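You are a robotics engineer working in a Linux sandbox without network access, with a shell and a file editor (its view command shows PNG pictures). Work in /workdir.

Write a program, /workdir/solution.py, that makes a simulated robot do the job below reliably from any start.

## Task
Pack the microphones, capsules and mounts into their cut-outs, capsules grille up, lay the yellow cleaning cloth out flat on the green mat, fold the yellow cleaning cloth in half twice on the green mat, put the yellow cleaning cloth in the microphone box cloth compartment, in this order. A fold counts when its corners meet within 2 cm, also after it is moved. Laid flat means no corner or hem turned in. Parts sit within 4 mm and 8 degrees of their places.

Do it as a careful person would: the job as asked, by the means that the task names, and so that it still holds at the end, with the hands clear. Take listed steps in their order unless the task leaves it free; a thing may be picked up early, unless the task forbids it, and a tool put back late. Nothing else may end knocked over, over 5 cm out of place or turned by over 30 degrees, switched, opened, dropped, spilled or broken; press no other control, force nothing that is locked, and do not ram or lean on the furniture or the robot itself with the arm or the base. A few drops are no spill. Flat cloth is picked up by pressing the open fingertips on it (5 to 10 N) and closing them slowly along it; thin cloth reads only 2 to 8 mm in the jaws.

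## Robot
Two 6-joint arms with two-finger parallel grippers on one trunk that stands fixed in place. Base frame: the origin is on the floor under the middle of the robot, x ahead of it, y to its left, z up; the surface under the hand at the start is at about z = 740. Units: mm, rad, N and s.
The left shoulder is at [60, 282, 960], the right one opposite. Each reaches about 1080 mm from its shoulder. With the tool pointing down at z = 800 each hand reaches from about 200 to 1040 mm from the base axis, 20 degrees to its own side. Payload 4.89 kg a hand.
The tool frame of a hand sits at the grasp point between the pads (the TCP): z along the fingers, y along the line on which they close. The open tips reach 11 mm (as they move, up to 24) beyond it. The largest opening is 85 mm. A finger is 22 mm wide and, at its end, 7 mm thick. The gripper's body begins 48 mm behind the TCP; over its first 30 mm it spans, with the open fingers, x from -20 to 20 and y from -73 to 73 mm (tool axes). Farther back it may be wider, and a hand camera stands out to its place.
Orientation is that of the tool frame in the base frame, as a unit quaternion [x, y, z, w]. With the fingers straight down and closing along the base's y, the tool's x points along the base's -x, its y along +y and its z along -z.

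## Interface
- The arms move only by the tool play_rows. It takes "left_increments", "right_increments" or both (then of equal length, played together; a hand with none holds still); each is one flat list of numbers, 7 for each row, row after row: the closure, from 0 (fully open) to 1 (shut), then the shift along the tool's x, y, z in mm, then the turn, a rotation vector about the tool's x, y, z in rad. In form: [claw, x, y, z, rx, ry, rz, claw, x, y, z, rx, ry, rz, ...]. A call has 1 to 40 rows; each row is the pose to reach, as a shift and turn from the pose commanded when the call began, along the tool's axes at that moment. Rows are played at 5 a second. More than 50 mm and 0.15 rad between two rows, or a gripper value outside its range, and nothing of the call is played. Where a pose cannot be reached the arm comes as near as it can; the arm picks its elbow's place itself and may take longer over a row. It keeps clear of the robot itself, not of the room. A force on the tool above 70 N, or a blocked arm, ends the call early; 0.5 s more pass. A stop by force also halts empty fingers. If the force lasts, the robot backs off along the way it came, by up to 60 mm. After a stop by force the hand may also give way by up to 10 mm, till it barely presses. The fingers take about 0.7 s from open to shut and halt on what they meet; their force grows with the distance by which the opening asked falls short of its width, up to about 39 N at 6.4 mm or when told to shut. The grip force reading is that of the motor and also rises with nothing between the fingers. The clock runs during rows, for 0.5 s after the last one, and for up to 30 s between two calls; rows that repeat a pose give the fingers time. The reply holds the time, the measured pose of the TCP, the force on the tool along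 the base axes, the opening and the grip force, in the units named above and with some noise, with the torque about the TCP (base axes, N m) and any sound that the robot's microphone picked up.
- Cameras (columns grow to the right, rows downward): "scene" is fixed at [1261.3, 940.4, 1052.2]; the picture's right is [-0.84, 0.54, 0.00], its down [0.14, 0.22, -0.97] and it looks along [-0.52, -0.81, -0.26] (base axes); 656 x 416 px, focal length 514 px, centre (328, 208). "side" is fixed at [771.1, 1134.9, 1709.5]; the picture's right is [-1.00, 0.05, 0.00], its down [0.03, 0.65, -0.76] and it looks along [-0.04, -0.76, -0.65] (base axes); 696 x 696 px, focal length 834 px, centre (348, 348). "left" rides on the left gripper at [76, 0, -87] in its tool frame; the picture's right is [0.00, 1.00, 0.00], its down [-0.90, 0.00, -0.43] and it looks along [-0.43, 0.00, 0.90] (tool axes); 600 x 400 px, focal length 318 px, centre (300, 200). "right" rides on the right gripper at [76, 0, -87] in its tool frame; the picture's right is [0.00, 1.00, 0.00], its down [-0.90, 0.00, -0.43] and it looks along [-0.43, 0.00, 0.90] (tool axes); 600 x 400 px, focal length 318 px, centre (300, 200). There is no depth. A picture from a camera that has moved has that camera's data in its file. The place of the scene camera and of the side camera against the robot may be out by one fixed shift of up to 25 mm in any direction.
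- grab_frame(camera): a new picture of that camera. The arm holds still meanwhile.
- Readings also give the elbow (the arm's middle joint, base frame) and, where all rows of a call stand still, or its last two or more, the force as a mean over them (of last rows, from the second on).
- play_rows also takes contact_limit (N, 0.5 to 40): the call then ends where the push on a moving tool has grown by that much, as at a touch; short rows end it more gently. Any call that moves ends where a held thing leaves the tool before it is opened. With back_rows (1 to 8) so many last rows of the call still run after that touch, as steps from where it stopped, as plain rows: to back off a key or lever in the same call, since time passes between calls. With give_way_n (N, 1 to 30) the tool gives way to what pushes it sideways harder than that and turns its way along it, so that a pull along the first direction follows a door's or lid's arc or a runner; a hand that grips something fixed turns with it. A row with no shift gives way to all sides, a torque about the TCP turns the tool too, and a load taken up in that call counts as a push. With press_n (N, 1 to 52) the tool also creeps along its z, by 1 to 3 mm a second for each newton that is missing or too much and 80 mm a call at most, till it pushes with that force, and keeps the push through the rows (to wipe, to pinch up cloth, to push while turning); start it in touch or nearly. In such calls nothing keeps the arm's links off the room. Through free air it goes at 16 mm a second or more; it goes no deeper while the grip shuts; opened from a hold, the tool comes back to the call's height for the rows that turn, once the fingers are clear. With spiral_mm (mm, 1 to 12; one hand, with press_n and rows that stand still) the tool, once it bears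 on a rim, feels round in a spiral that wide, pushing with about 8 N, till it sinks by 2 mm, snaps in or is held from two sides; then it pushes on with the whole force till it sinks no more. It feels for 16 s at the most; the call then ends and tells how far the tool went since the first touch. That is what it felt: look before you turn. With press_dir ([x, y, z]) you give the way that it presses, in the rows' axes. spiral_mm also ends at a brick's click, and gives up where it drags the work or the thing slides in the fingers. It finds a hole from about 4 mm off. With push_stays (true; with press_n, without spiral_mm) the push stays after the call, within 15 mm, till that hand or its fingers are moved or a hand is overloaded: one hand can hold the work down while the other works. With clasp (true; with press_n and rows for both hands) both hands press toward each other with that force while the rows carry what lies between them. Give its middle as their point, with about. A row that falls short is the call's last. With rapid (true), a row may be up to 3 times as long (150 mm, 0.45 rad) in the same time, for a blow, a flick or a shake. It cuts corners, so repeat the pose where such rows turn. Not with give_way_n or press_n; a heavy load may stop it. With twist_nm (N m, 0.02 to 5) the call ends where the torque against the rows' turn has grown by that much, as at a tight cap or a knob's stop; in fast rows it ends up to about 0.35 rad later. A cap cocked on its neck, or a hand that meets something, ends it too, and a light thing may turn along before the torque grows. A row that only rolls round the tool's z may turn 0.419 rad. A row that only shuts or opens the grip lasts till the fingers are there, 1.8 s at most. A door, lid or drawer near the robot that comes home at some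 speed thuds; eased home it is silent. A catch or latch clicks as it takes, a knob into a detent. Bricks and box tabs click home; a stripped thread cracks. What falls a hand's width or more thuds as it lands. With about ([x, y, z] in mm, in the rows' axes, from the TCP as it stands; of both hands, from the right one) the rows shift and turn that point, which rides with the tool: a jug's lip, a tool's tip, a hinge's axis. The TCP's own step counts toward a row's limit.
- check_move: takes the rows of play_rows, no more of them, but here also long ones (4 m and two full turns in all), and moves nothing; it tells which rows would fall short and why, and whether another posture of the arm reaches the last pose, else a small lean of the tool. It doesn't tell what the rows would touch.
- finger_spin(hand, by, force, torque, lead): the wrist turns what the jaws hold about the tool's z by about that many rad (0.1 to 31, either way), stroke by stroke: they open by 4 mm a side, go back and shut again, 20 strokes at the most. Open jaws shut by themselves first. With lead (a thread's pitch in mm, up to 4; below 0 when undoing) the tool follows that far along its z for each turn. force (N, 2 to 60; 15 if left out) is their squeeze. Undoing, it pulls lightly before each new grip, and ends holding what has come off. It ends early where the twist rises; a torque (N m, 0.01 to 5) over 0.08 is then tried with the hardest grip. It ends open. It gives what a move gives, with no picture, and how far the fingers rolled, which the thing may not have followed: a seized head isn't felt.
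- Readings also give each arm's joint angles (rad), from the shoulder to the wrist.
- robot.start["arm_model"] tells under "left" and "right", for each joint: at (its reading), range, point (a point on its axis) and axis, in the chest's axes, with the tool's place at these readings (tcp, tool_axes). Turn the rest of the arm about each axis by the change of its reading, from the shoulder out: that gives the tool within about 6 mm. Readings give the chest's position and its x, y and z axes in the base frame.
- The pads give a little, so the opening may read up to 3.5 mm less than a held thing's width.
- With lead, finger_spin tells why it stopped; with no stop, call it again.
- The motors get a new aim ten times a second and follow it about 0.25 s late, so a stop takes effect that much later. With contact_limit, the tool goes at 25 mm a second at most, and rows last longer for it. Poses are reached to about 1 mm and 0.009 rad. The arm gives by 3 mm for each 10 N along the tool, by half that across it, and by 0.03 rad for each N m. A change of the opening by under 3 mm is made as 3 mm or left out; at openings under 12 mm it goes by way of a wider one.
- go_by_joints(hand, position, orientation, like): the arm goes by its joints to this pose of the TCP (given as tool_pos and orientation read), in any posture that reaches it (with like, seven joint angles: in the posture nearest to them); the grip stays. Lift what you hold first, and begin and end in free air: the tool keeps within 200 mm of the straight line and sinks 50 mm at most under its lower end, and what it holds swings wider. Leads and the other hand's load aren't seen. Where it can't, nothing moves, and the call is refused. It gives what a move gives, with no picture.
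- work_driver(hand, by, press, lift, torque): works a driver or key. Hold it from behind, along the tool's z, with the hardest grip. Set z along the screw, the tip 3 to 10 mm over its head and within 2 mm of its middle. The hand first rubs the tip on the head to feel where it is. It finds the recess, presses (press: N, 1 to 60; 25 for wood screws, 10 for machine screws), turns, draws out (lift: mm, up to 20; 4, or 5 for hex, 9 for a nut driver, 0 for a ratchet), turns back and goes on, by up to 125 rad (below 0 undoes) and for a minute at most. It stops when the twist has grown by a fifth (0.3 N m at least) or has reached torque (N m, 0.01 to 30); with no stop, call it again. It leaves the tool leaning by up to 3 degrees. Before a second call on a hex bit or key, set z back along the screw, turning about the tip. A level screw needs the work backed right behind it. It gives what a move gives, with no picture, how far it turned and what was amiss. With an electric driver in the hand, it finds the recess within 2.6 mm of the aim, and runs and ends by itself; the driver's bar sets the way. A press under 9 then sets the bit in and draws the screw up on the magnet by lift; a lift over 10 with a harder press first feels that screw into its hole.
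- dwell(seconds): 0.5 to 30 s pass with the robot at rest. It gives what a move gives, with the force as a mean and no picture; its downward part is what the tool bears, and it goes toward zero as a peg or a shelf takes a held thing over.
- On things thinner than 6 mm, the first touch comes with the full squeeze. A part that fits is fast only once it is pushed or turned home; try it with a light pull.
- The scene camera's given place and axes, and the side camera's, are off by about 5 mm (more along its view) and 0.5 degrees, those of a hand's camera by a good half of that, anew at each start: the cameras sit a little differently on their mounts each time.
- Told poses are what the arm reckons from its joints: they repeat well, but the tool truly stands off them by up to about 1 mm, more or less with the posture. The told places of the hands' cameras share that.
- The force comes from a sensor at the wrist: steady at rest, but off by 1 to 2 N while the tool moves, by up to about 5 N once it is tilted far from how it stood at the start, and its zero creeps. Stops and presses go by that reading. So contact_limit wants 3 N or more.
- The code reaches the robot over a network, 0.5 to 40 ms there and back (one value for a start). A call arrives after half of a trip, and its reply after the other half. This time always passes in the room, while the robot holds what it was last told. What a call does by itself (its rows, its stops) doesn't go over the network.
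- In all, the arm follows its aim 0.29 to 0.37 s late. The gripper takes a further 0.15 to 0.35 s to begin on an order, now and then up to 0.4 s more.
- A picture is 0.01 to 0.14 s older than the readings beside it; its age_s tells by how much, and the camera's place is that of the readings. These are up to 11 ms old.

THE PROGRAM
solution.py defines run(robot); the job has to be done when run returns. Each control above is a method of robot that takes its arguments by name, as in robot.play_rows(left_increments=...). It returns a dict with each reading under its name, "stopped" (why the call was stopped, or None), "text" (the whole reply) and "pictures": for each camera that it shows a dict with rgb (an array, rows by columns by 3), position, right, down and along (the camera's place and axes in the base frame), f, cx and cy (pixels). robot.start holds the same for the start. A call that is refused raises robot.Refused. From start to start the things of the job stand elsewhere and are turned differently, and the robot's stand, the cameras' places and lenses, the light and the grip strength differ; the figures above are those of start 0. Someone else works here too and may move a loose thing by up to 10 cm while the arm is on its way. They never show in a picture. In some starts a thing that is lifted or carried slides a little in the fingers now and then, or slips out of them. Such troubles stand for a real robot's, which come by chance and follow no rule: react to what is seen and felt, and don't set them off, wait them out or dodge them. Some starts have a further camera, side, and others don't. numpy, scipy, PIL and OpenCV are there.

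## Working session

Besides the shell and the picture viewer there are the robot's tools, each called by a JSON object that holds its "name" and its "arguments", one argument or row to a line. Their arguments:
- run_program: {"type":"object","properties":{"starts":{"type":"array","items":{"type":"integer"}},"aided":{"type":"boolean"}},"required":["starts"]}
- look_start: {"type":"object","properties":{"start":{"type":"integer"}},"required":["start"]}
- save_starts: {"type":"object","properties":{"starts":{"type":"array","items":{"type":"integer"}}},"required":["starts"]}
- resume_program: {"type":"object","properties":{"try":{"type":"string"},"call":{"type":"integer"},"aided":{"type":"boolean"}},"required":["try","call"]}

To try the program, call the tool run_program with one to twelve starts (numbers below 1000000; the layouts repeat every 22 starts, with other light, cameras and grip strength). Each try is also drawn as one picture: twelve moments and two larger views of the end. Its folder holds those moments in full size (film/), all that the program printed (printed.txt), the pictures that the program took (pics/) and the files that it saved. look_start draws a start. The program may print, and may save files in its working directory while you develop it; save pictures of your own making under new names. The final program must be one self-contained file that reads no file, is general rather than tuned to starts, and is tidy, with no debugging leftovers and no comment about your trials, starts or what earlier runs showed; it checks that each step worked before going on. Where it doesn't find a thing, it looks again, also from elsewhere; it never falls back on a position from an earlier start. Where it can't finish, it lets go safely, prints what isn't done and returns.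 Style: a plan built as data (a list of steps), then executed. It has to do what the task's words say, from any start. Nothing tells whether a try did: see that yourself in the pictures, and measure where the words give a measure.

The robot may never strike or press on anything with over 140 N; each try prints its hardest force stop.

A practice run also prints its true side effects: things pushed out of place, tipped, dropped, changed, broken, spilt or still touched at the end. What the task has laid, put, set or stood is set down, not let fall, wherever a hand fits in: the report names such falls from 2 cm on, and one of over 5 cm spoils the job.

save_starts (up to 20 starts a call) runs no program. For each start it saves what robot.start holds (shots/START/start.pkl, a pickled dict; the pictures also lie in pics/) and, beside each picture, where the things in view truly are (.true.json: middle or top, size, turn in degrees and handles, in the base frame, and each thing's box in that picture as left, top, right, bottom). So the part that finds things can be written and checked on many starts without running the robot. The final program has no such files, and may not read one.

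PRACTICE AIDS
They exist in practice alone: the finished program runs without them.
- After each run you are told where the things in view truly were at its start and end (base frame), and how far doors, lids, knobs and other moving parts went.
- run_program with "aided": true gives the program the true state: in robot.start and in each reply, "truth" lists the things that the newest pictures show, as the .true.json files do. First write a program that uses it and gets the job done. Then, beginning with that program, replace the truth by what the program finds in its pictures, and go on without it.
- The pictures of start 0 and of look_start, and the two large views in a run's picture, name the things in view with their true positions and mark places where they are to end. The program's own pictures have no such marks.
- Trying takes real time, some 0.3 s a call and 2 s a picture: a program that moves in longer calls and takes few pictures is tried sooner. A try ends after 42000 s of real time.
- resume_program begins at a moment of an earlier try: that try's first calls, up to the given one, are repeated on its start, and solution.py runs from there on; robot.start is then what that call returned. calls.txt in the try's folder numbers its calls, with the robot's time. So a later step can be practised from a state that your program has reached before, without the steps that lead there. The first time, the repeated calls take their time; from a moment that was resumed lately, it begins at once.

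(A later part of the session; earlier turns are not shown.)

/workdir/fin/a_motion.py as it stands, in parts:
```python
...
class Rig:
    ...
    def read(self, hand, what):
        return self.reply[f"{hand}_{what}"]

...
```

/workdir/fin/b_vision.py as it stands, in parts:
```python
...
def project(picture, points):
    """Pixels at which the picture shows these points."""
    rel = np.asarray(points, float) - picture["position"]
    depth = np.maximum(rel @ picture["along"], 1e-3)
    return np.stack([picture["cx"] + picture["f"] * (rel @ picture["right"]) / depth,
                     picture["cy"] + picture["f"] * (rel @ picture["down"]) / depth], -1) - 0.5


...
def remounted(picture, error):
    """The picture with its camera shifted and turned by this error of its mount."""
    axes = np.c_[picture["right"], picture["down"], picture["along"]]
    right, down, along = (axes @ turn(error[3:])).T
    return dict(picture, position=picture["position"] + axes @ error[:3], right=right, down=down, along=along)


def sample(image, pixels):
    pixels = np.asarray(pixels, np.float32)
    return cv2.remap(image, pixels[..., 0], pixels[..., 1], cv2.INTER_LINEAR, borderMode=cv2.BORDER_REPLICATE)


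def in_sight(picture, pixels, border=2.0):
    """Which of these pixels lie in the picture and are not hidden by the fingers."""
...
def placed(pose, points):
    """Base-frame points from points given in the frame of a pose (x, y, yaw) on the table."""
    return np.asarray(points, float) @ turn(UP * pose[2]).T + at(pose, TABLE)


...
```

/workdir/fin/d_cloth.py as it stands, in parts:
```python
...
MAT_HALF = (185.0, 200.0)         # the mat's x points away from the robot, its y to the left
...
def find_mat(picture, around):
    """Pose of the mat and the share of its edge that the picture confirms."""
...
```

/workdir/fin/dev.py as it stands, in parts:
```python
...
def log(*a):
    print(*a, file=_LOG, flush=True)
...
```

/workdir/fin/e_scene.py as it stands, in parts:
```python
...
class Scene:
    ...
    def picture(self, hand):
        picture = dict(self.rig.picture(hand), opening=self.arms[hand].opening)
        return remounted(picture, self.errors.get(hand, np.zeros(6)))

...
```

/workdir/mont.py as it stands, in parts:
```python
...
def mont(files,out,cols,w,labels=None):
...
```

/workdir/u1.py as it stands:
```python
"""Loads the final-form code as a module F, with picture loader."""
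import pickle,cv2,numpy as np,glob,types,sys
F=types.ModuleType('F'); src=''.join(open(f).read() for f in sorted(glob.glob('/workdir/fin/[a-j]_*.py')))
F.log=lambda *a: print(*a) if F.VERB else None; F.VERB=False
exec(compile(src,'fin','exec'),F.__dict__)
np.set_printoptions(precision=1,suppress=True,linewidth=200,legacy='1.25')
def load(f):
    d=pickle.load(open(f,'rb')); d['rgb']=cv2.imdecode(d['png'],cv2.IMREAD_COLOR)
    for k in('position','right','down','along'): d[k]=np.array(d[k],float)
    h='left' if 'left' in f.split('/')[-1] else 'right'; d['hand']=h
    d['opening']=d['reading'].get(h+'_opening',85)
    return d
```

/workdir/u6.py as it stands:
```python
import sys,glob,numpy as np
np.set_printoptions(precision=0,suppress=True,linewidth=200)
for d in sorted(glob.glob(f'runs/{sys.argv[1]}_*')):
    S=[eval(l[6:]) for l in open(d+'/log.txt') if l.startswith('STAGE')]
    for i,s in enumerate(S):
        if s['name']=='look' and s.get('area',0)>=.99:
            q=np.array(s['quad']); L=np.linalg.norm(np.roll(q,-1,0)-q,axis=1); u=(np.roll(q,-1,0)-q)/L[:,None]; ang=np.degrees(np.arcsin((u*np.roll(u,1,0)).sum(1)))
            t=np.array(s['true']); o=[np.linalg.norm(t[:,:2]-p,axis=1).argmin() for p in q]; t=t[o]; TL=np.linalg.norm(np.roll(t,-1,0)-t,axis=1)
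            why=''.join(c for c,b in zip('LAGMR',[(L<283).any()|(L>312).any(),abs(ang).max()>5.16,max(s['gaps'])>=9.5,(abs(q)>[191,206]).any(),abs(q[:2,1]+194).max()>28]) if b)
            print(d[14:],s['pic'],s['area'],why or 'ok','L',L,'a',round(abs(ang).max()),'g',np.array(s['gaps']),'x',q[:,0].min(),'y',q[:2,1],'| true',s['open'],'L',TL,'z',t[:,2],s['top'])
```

```bash
cd /workdir; python3 u4.py 034 | cut -c1-1100; python3 u6.py 034
```

```text
2002 0 
  LAY@211 [42:0.34] DRAW [43:0.39] S1:-11 P11l:(0.0,17.2,0) P21l:(0.0,9.3,0) [44:0.40] S1:-13 P11l:(2.0,20.0,0) [45:0.59] S-1:-41 [46:0.97/0.0.6.3] S1:1 [47:1.01/3.7.1.4] <fold1 p48 sp298 top9> MEASURED [ 0.2 -1.6 2.2 -3.4] [1.5, 1.4, 1.2, 0.8] STRIP failed [(44.5, 0.0), (2.3, 35.3)] FAIL fold it in half 
  LAY@485 [49:0.45] S1:96 P11l:(3.6,25.9,9) [50:0.54] S-1:-1 P11l:(0.0,23.4,0) P21l:(1.6,20.4,0) LOST stopped in row 24 (right hand): the held thing left the tool; the comm [52:0.98/5.8.9.5] S1:88 [53:1.01/6.2.1.6] S1:-3 [54:1.01/7.3.0.5] S1:92 P11l:(2.0,35.6,9) [55:1.01/5.1.12.3] S1:88 [56:1.02/5.14.0.7] S1:-6 [57:0.84] S-1:4 [58:0.46] S-1:-68 [59:1.02/1.8.3.10] S1:86 END 933
2003 1 
  LAY@219 [43:0.23] DRAW [44:0.75] S-1:-64 P11r:(0.0,31.7,3) P21r:(2.7,24.6,3) [45:0.80] S1:1 [46:0.83] S-1:1 [47:0.79] S1:-13 [48:0.83] S-1:4 [49:0.83] S1:87 [50:0.87/2.1.14.7] S-1:-97 [51:0.84] S1:87 [52:0.87/5.4.2.7] S1:-2 [53:0.91/5.16.0.9] S1:89 [54:1.01/7.4.5.5] <fold1 p55 sp291 top18> MEASURED [ 0.1 1. -0.5 -3.4] [2.3, 2.0, 1.7, 6.5] STRIP failed [(44.1, 0.0), (2.3, 33.8)] FAIL fold it in half 
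  LAY@728 [56:0.28] S-1:-114 [58:0.26] S1:-49 [59:0.45] S-1:-70 [60:0.72] S1:17 [61:0.96/9.1.11.6] S1:89 END 932
2004 2 
  LAY@293 [44:0.30] DRAW [45:0.44] S1:9 [46:0.76] S-1:-3 [47:1.03/4.1.2.1] S1:88 P11l:(2.0,24.7,9) [48:1.01/4.0.3.6] S1:-3 [49:1.01/5.4.0.5] S1:89 [50:1.02/4.5.2.5] <fold1 p51 sp296 top15> MEASURED [-5.6 -2.5 -0.2 -2.5] [2.2, 1.3, 3.0, 8.6] STRIP failed [(43.9, 0.1), (2.0, 13.8)] FAIL fold it in half 
  LAY@612 [52:0.47] S-1:-94 [53:0.55] S1:2 [54:1.02/4.1.3.5] <fold1 p55 sp294 top10> MEASURED [-4.5 -2. 1.7 -0.3] [1.3, -0.4, 6.4, 2.9] FACES 3.3 27.8 right 2.6 LAID [2.6, 2.6] <fold2 p56 sp19 top16> MEASURED [-0. -0.8 8.7 -3.6] [0.1, 0.6, 4.3, 3.8] <fold2 p58 sp19 top16> MEASURED [-0.1 0.1 8.5 -4.3] [0.0, 0.5, 4.6, 3.8] P04l:(2.0,31.2,20),r:(3.3,24.0,12) P14l:(2.0,28.4,20) P24l:(2.0,31.8,20) FAIL put it in its c 
  LAY@837 [59:0.27] DRAW [60:0.38] DRAW END 912
2007 5 
  LAY@235 [44:0.26] DRAW [45:0.56] S-1:-55 [46:0.81] S1:-7 [47:0.96/10.5.7.6] S-1:-82 [48:0.91/1.8.7.1] S1:81 P11l:(2.0,37.0,0) [49:1.01/5.1.19.8] S-1:-84 [50:0.97/9.6.8.13] S1:1 [51:0.92/4.21.0.11] S1:80 [52:0.90/13.8.2.3] S1:-8 [53:0.89/13.7.3.7] S-1:-75 [54:0.95/6.23.3.5] S1:79 [55:0.95/8.3.23.5] S1:4 [56:0.76] S-1:0 [57:0.97/5.20.10.2] S1:86 [58:1.01/7.6.2.5] <fold1 p59 sp293 top14> MEASURED [-1. -9.4 0.6 -1.9] [-0.4, 0.2, 7.1, 3.6] FACES 2.7 28.5 right 2.7 LAID [2.7, 2.7] <fold2 p60 sp21 top16> MEASURED [-1.3 -1.7 4.4 -3.1] [1.2, 1.4, 4.4, 0.3] <fold2 p62 sp21 top16> MEASURED [-1.7 -1.6 5.2 -3. ] [0.8, 1.2, 4.2, 0.9] P04l:(1.6,38.0,20),r:(2.7,33.6,12) P14l:(2.0,31.7,20) P24l:(2.0,24.8,20) FAIL put it in its c 
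  LAY@861 [63:0.28] DRAW [64:0.42] S-1:12 END 937
2008 6 FAIL pack capsule 2  FAIL pack capsule 2  FAIL pack capsule 2  FAIL pack capsule 2  FAIL pack capsule 2  FAIL pack capsule 2  FAIL pack capsule 2  FAIL pack capsule 2  FAIL pack capsule 2  FAIL pack capsule 2  FAIL pack capsule 2  FAIL pack capsule 2  FAIL pack capsule 2  FAIL pack capsule 2  END 597
2009 7 FAIL pack microphone FAIL pack microphone FAIL pack microphone 
  LAY@661 [101:0.30] DRAW [102:0.61] S-1:-61 [103:0.94/6.19.12.3] S1:81 [104:0.95/6.6.23.10] S1:86 [105:1.01/4.4.0.7] S1:-5 [106:1.01/4.4.0.5] S1:87 [107:1.02/6.6.7.3] S1:-5 END 916
2012 10 
  LAY@246 [47:0.31] DRAW [49:0.89/5.0.0.15] S1:38 [50:1.01/3.5.5.7] S1:-7 [51:1.01/2.3.2.7] S1:87 [52:1.02/8.6.2.2] S1:-6 [53:0.99/11.23.10.2] S1:-2 [54:0.88/6.10.8.9] S-1:-92 [55:0.94/6.12.11.18] S1:88 [56:1.02/7.3.0.7] <fold1 p57 sp293 top8> MEASURED [-1.1 -1.4 -0.8 0.2] [3.2, 0.1, 2.6, 3.3] STRIP failed [(44.4, 0.1), (1.9, 26.0)] FAIL fold it in half 
  LAY@618 [58:0.27] DRAW [59:0.39] S-1:14 [60:0.42] S-1:75 [61:0.68] S1:55 [62:0.98/5.0.0.16] S1:-3 [63:1.01/8.16.1.13] S1:85 [64:0.64] S-1:-6 [65:0.98/17.10.13.2] S1:88 END 904
2014 12 
  LAY@318 [46:0.24] DRAW [47:0.41] S-1:-47 [48:0.70] S1:70 [49:0.91/0.9.6.5] S-1:-73 LOST stopped in row 14 (left hand): the held thing left the tool; the comma [50:0.34] S-1:-92 [51:0.33] S1:-27 [52:0.42] S-1:-49 [53:0.67] S-1:0 [54:0.75] S-1:-8 [55:0.79] S1:90 [56:0.86/4.9.15.7] S1:-9 [57:0.85/6.0.28.5] S1:14 [58:0.86/7.11.12.4] S1:2 [59:0.96/6.9.9.5] S1:71 [60:1.03/5.1.0.10] S1:-2 [61:1.02/7.1.3.11] S1:92 END 900
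2016 14 
  LAY@319 [45:0.20] DRAW [46:0.40] S1:-18 [47:1.01/3.0.2.7] <fold1 p48 sp300 top10> MEASURED [-1.7 -1.7 -0.1 -2.3] [3.4, -1.6, 5.6, 1.0] FACES 2.4 43.3 right 2.4 LAID [2.4, 2.4] <fold2 p49 sp19 top15> MEASURED [-0.7 4.6 7.4 -4. ] [0.5, 3.3, 4.5, 2.9] <fold2 p51 sp19 top15> MEASURED [-0.9 5.1 7.5 -4.3] [0.5, 2.9, 4.8, 2.3] P04l:(1.9,15.5,20),r:(2.9,29.1,12) P14l:(1.6,43.1,20) P24l:(1.9,30.5,20) FAIL put it in its c 
  LAY@524 [52:0.28] S1:-89 MEET -11 31 LOST the arms would meet [1.9, 1.9] [53:0.22] DRAW [54:0.46] S-1:-36 [55:0.52] S-1:-4 [56:0.54] S1:-63 [57:0.62] S-1:60 [58:0.95/4.9.5.0] S1:87 [59:1.02/1.3.2.10] S1:-2 [60:0.99/4.9.7.12] S1:87 [61:1.01/11.2.0.5] S1:-5 [62:1.00/12.4.2.8] S1:91 END 935
2017 15 
  LAY@218 [42:0.26] S-1:1 [43:0.22] S-1:19 [44:0.63] S1:-93 [45:0.89/4.1.0.47] S1:-13 [46:0.92/1.13.12.45] S1:98 [47:0.94/43.4.12.10] S1:-1 [48:0.95/41.1.9.11] S1:98 [49:0.95/9.38.0.14] S1:2 [50:0.79] S1:-98 [51:0.98/49.5.20.6] S1:-2 P11l:(1.9,40.0,0) [52:0.95/46.4.19.6] S1:102 P11l:(1.9,28.5,0) [53:0.80] S1:-96 [54:0.97/42.3.21.7] S1:-6 [55:0.89/38.6.2.10] S1:101 [56:0.83] S1:-105 [57:0.89/42.0.11.8] S1:4 [58:0.94/41.5.10.9] S1:99 [59:0.91/10.42.3.7] S1:80 [60:0.83] S1:99 [61:0.95/12.11.11.36] S1:92 [62:0.94/42.7.12.6] S1:0 END 921
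2021 19 
  LAY@246 [42:0.27] DRAW [43:0.33] S-1:-20 [44:0.72] S-1:-7 [45:0.94/1.1.7.14] S1:89 [46:1.02/9.2.1.6] S1:-9 [47:0.99/9.5.2.9] S1:90 LOST stopped in row 20 (left hand): the held thing left the tool; the comma [48:0.37] S1:98 [49:0.57] S-1:-61 [50:0.73] S-1:8 [51:0.93/24.15.6.8] S1:95 [52:0.76] S1:78 [53:0.76] S-1:-1 [54:0.88/23.17.14.8] S1:86 [55:0.83] S-1:-3 [56:0.95/30.18.6.2] S1:91 [57:0.92/3.0.3.7] S1:-7 [58:0.92/3.0.1.5] S1:88 [59:0.88/5.0.0.8] S1:0 END 902
2022 20 
  LAY@244 [47:0.27] DRAW [48:0.48] S-1:6 [49:0.63] S1:-57 [50:1.00/9.7.5.6] S1:-2 [51:1.01/7.3.3.6] S1:83 [52:1.01/6.3.0.4] <fold1 p53 sp296 top10> MEASURED [-3.7 -3.4 1.1 1.1] [0.6, 0.7, 3.9, 4.0] FACES 3.2 29.7 right 2.7 LAID [3.2, 2.7] <fold2 p54 sp15 top14> MEASURED [ 1.1 0.4 3. -1.9] [2.3, -0.1, 5.6, 1.7] <fold2 p56 sp15 top14> MEASURED [ 0.7 -0.1 3. -2.2] [1.6, 0.1, 4.9, 1.7] P04l:(3.2,22.1,12),r:(2.7,29.9,12) STOWED [151.8 164.5] -9.1 <stowed p57 sp32 top25> END 554
2002 47 1.007 ok L [287. 294. 295. 297.] a 3 g [3. 7. 2. 4.] x -186.0 y [-197. -192.] | true 0.96 L [290. 276. 291. 290.] z [1. 1. 7. 1.] 8.0
2002 53 1.011 M L [296. 294. 294. 292.] a 1 g [7. 3. 2. 6.] x -183.0 y [-211. -191.] | true 0.96 L [287. 284. 288. 292.] z [1. 1. 5. 1.] 9.0
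2002 54 1.012 ok L [303. 296. 283. 295.] a 2 g [ 8.  4. -2.  5.] x -188.0 y [-184. -195.] | true 0.96 L [292. 282. 288. 292.] z [ 1.  1. 10.  1.] 10.0
2002 55 1.011 G L [292. 292. 298. 296.] a 2 g [ 5.  2. 12.  3.] x -184.0 y [-202. -190.] | true 0.96 L [292. 270. 290. 293.] z [1. 1. 1. 1.] 15.0
2002 56 1.025 GM L [294. 294. 298. 301.] a 2 g [ 6. 15. -0.  7.] x -183.0 y [-207. -168.] | true 0.98 L [289. 286. 290. 292.] z [1. 1. 1. 1.] 12.0
2002 59 1.016 GM L [296. 297. 289. 296.] a 1 g [ 1.  8.  4. 11.] x -187.0 y [-216. -199.] | true 0.97 L [290. 289. 280. 287.] z [5. 1. 1. 6.] 10.0
2003 54 1.012 ok L [299. 297. 287. 295.] a 2 g [7. 5. 6. 5.] x -178.0 y [-198. -191.] | true 0.97 L [293. 274. 278. 290.] z [ 1.  2. 10. 10.] 15.0
2004 47 1.026 M L [299. 291. 292. 300.] a 3 g [4. 1. 3. 1.] x -181.0 y [-213. -203.] | true 0.99 L [296. 289. 288. 291.] z [1. 9. 1. 1.] 9.0
2004 48 1.011 M L [300. 285. 293. 300.] a 2 g [ 4. -0.  3.  7.] x -185.0 y [-212. -193.] | true 0.98 L [295. 278. 287. 295.] z [1. 1. 5. 1.] 15.0
2004 49 1.015 M L [299. 287. 291. 302.] a 2 g [ 6.  4. -3.  6.] x -192.0 y [-199. -196.] | true 0.98 L [294. 282. 289. 295.] z [ 1.  1. 10.  1.] 12.0
2004 50 1.022 ok L [298. 298. 291. 295.] a 1 g [4. 6. 2. 5.] x -176.0 y [-200. -199.] | true 0.98 L [294. 288. 282. 291.] z [1. 1. 1. 9.] 9.0
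2004 54 1.017 ok L [295. 291. 297. 295.] a 1 g [4. 2. 3. 6.] x -183.0 y [-197. -181.] | true 0.97 L [288. 290. 285. 288.] z [6. 1. 1. 9.] 13.0
2007 49 1.009 G L [299. 293. 286. 299.] a 3 g [ 5.  1. 19.  9.] x -170.0 y [-172. -201.] | true 0.97 L [291. 263. 257. 292.] z [1. 1. 1. 1.] 7.0
2007 58 1.01 ok L [294. 296. 288. 300.] a 2 g [7. 7. 2. 6.] x -172.0 y [-205. -202.] | true 0.95 L [289. 284. 282. 288.] z [11.  1.  6.  1.] 11.0
2009 105 1.012 M L [292. 297. 292. 296.] a 1 g [ 4.  4. -0.  7.] x -196.0 y [-212. -183.] | true 0.98 L [292. 289. 295. 287.] z [1. 1. 2. 1.] 10.0
2009 106 1.014 M L [298. 296. 287. 297.] a 2 g [5. 4. 0. 6.] x -177.0 y [-211. -198.] | true 0.98 L [299. 285. 286. 292.] z [1. 1. 1. 1.] 8.0
2009 107 1.017 MR L [297. 289. 298. 297.] a 2 g [6. 6. 8. 4.] x -199.0 y [-181. -157.] | true 0.97 L [295. 277. 288. 295.] z [1. 1. 1. 1.] 12.0
2012 50 1.011 M L [298. 295. 291. 293.] a 2 g [3. 6. 6. 8.] x -177.0 y [-218. -181.] | true 0.98 L [293. 277. 288. 286.] z [1. 3. 1. 9.] 11.0
2012 51 1.009 M L [293. 297. 291. 295.] a 1 g [3. 3. 2. 8.] x -186.0 y [-215. -201.] | true 0.98 L [296. 279. 288. 287.] z [1. 1. 2. 9.] 11.0
2012 52 1.023 M L [299. 294. 296. 295.] a 2 g [9. 6. 3. 2.] x -194.0 y [-214. -192.] | true 0.98 L [286. 289. 286. 292.] z [10.  1.  3.  1.] 10.0
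2012 56 1.023 ok L [300. 298. 289. 296.] a 3 g [8. 3. 0. 7.] x -185.0 y [-201. -192.] | true 0.98 L [288. 290. 284. 289.] z [6. 1. 5. 1.] 10.0
2012 63 1.008 LAG L [295. 282. 297. 303.] a 5 g [ 8. 17.  2. 14.] x -185.0 y [-197. -177.] | true 0.96 L [251. 254. 285. 278.] z [ 8.  1.  1. 17.] 17.0
2014 60 1.029 GM L [295. 297. 296. 296.] a 1 g [ 6.  2.  0. 11.] x -196.0 y [-208. -194.] | true 0.99 L [294. 294. 287. 283.] z [ 1.  2.  2. 10.] 10.0
2014 61 1.023 GM L [298. 293. 291. 300.] a 2 g [ 7.  1.  3. 11.] x -193.0 y [-196. -205.] | true 0.98 L [292. 288. 283. 283.] z [ 1.  2.  3. 10.] 10.0
2016 47 1.008 ok L [295. 295. 289. 295.] a 2 g [ 3. -0.  3.  8.] x -188.0 y [-189. -202.] | true 0.97 L [295. 283. 289. 290.] z [5. 1. 1. 1.] 8.0
2016 59 1.019 GM L [298. 300. 295. 289.] a 3 g [ 2.  4.  3. 11.] x -177.0 y [-208. -201.] | true 0.97 L [292. 291. 284. 285.] z [1. 2. 5. 1.] 8.0
2016 60 0.995 G L [296. 295. 285. 294.] a 3 g [ 5. 10.  8. 12.] x -181.0 y [-190. -180.] | true 0.95 L [291. 282. 264. 286.] z [1. 1. 1. 1.] 11.0
2016 61 1.009 GM L [293. 295. 295. 291.] a 1 g [11.  3.  0.  6.] x -193.0 y [-194. -170.] | true 0.97 L [286. 285. 291. 283.] z [1. 3. 2. 1.] 10.0
2016 62 1.002 G L [293. 291. 289. 298.] a 2 g [12.  4.  3.  8.] x -181.0 y [-195. -195.] | true 0.95 L [290. 284. 276. 285.] z [1. 2. 1. 1.] 10.0
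2021 46 1.025 GM L [301. 294. 294. 295.] a 2 g [10.  2.  2.  6.] x -196.0 y [-217. -167.] | true 0.98 L [290. 293. 291. 285.] z [1. 2. 1. 4.] 9.0
2022 50 0.996 AMR L [290. 285. 299. 296.] a 5 g [9. 7. 6. 6.] x -188.0 y [-223. -185.] | true 0.95 L [265. 285. 290. 290.] z [1. 9. 1. 1.] 10.0
2022 51 1.006 MR L [292. 289. 297. 295.] a 3 g [8. 4. 3. 7.] x -193.0 y [-227. -192.] | true 0.96 L [273. 288. 293. 291.] z [1. 8. 1. 1.] 12.0
2022 52 1.014 ok L [290. 293. 296. 298.] a 2 g [ 6.  3. -0.  5.] x -181.0 y [-194. -189.] | true 0.96 L [275. 288. 291. 295.] z [1. 8. 5. 1.] 9.0
```

```bash
cd /workdir; cat mont.py; cat > u10.py <<'E'
from u1 import *
from mont import mont
ims=[];labs=[]
for s,k in ((2002,48),(2004,51),(2007,59),(2012,57),(2016,48),(2022,53),(2017,46),(2009,106),(2003,55)):
    p=load(glob.glob(f'runs/034_start{s}/p{k:03d}_*.pkl')[0]); ims.append(p['rgb']); labs.append(f'{s}:{k}')
mont(ims,'v/a.jpg',3,520,labs)
E
python3 u10.py
```

```text
import sys
from PIL import Image, ImageDraw
def mont(files,out,cols,w,labels=None):
    ims=[Image.open(f).convert('RGB') if isinstance(f,str) else Image.fromarray(f) for f in files]
    ims=[i.resize((w,int(i.height*w/i.width)),Image.LANCZOS) for i in ims]
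    h=max(i.height for i in ims)
    rows=(len(ims)+cols-1)//cols
    M=Image.new('RGB',(cols*w,rows*h))
    for k,i in enumerate(ims):
        d=ImageDraw.Draw(i); 
        lab=labels[k] if labels else (files[k][-40:] if isinstance(files[k],str) else str(k))
        d.rectangle((0,0,6*len(lab)+4,12),fill=(0,0,0)); d.text((2,0),lab,fill=(255,255,0))
        M.paste(i,((k%cols)*w,(k//cols)*h))
    M.save(out)
if __name__=='__main__':
    mont(sys.argv[4:],sys.argv[1],int(sys.argv[2]),int(sys.argv[3]))
```

View /workdir/v/a.jpg

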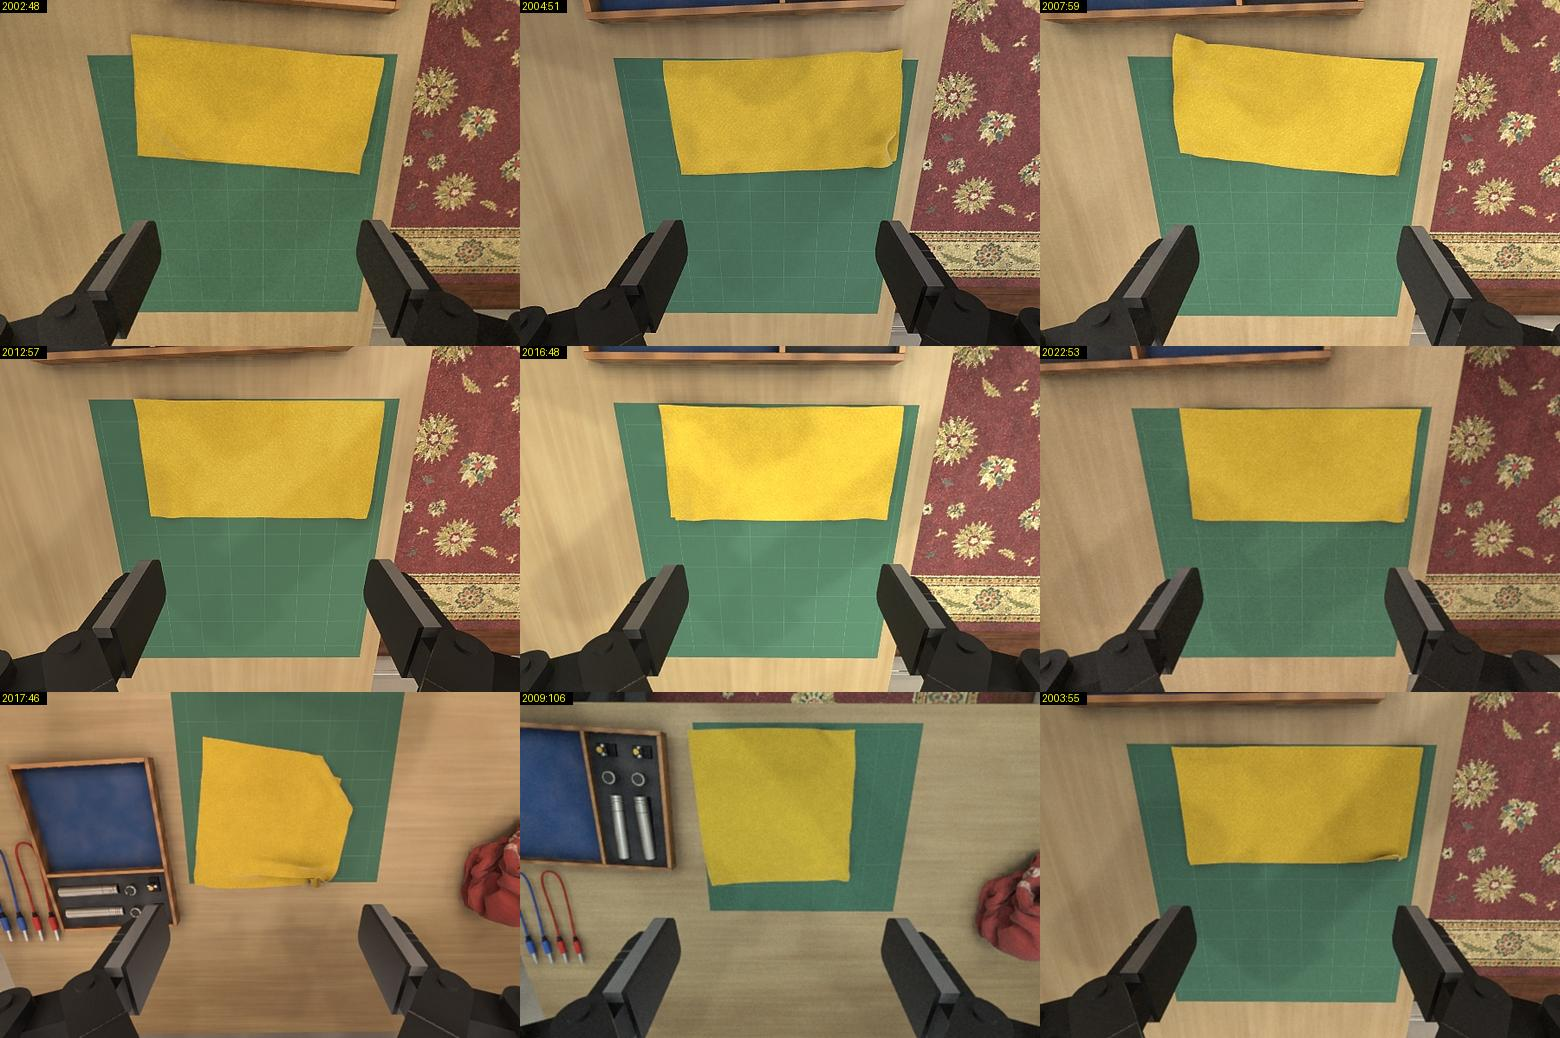

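```bash
cd /workdir; cat > u10.py <<'E'
from u1 import *
import re
def front_edge(picture, mat):
    x, y = np.meshgrid(-F.MAT_HALF[0]-5-np.arange(120.), np.arange(-200., 100., 3.))
    pixels = F.project(picture, F.placed(mat, np.dstack([x,y,0*x])))
    rgb = F.sample(picture['rgb'].astype(np.float32), pixels); hue = rgb/(rgb.sum(2,keepdims=True)+10)
    free = F.in_sight(picture,pixels) & (hue[...,1]-hue[...,2]<0.19)
    rows = free[:,:60].all(1)
    if rows.sum()<15: return None
    profile = np.median(rgb[rows],axis=0)
    change = np.linalg.norm(profile[4:]-profile[:-4],axis=1)
    k=change.argmax(); w=change[max(k-3,0):k+4]
    return round(float(x[0,2:-2][max(k-3,0):k+4]@w/w.sum()),1), int(change[k]), int(rows.sum())
for d in sorted(glob.glob('runs/034_*')):
    L=open(d+'/log.txt').read().split('\n'); mat=None; out=[]; err=np.zeros(6); last=None
    for l in L:
        m=re.search(r'pic p(\d+)',l)
        if m: last=int(m[1])
        if l.startswith('calib left'):
            v=[float(a) for a in re.findall(r'-?\d+\.?\d*',l)]; err=np.r_[v[4:7],np.radians(v[7:10])]
        if l.startswith('mat '):
            p=F.remounted(load(glob.glob(f'{d}/p{last:03d}_*')[0]),err); v=[float(a) for a in re.findall(r'-?\d+\.?\d*',l)]
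            mat,sh=F.find_mat(p,np.array(v[:2])); out.append(('M',front_edge(p,mat)))
        if l.startswith('STAGE') and mat is not None and (len(out)<4 or 'fold' in l):
            p=F.remounted(load(glob.glob(f'{d}/p{last:03d}_*')[0]),err); out.append((l[16:21],front_edge(p,mat)))
    print(d[14:],out[:7])
E
python3 u10.py
```

```text
2002 [('M', (-214.3, 130, 24)), ("look'", None), ("look'", None), ("look'", None), ('fold1', (-213.7, 115, 65))]
2003 [('M', (-214.6, 109, 39)), ("look'", None), ("look'", None), ("look'", None), ('fold1', (-213.6, 111, 69))]
2004 [('M', (-214.8, 108, 43)), ("look'", None), ("look'", None), ("look'", None), ('fold1', (-213.5, 129, 66)), ('fold1', (-213.6, 132, 66)), ('fold2', None)]
2007 [('M', (-214.1, 85, 36)), ("look'", None), ("look'", None), ("look'", None), ('fold1', (-213.4, 141, 63)), ('fold2', None), ('fold2', None)]
2008 []
2009 [('M', (-214.5, 100, 16)), ("look'", None), ("look'", None), ("look'", None)]
2012 [('M', (-214.4, 131, 40)), ("look'", None), ("look'", (-214.3, 142, 49)), ("look'", None), ('fold1', (-213.5, 120, 62))]
2014 [('M', (-214.1, 91, 44)), ("look'", None), ("look'", None), ("look'", None)]
2016 [('M', (-214.3, 135, 26)), ("look'", None), ("look'", None), ("look'", None), ('fold1', (-213.9, 130, 67)), ('fold2', None), ('fold2', None)]
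2017 [('M', None), ("look'", None), ("look'", None), ("look'", None)]
2021 [('M', (-225.8, 59, 46)), ("look'", None), ("look'", None), ("look'", None)]
2022 [('M', (-214.4, 85, 17)), ("look'", None), ("look'", None), ("look'", None), ('fold1', (-213.8, 117, 68)), ('fold2', None), ('fold2', None)]
```

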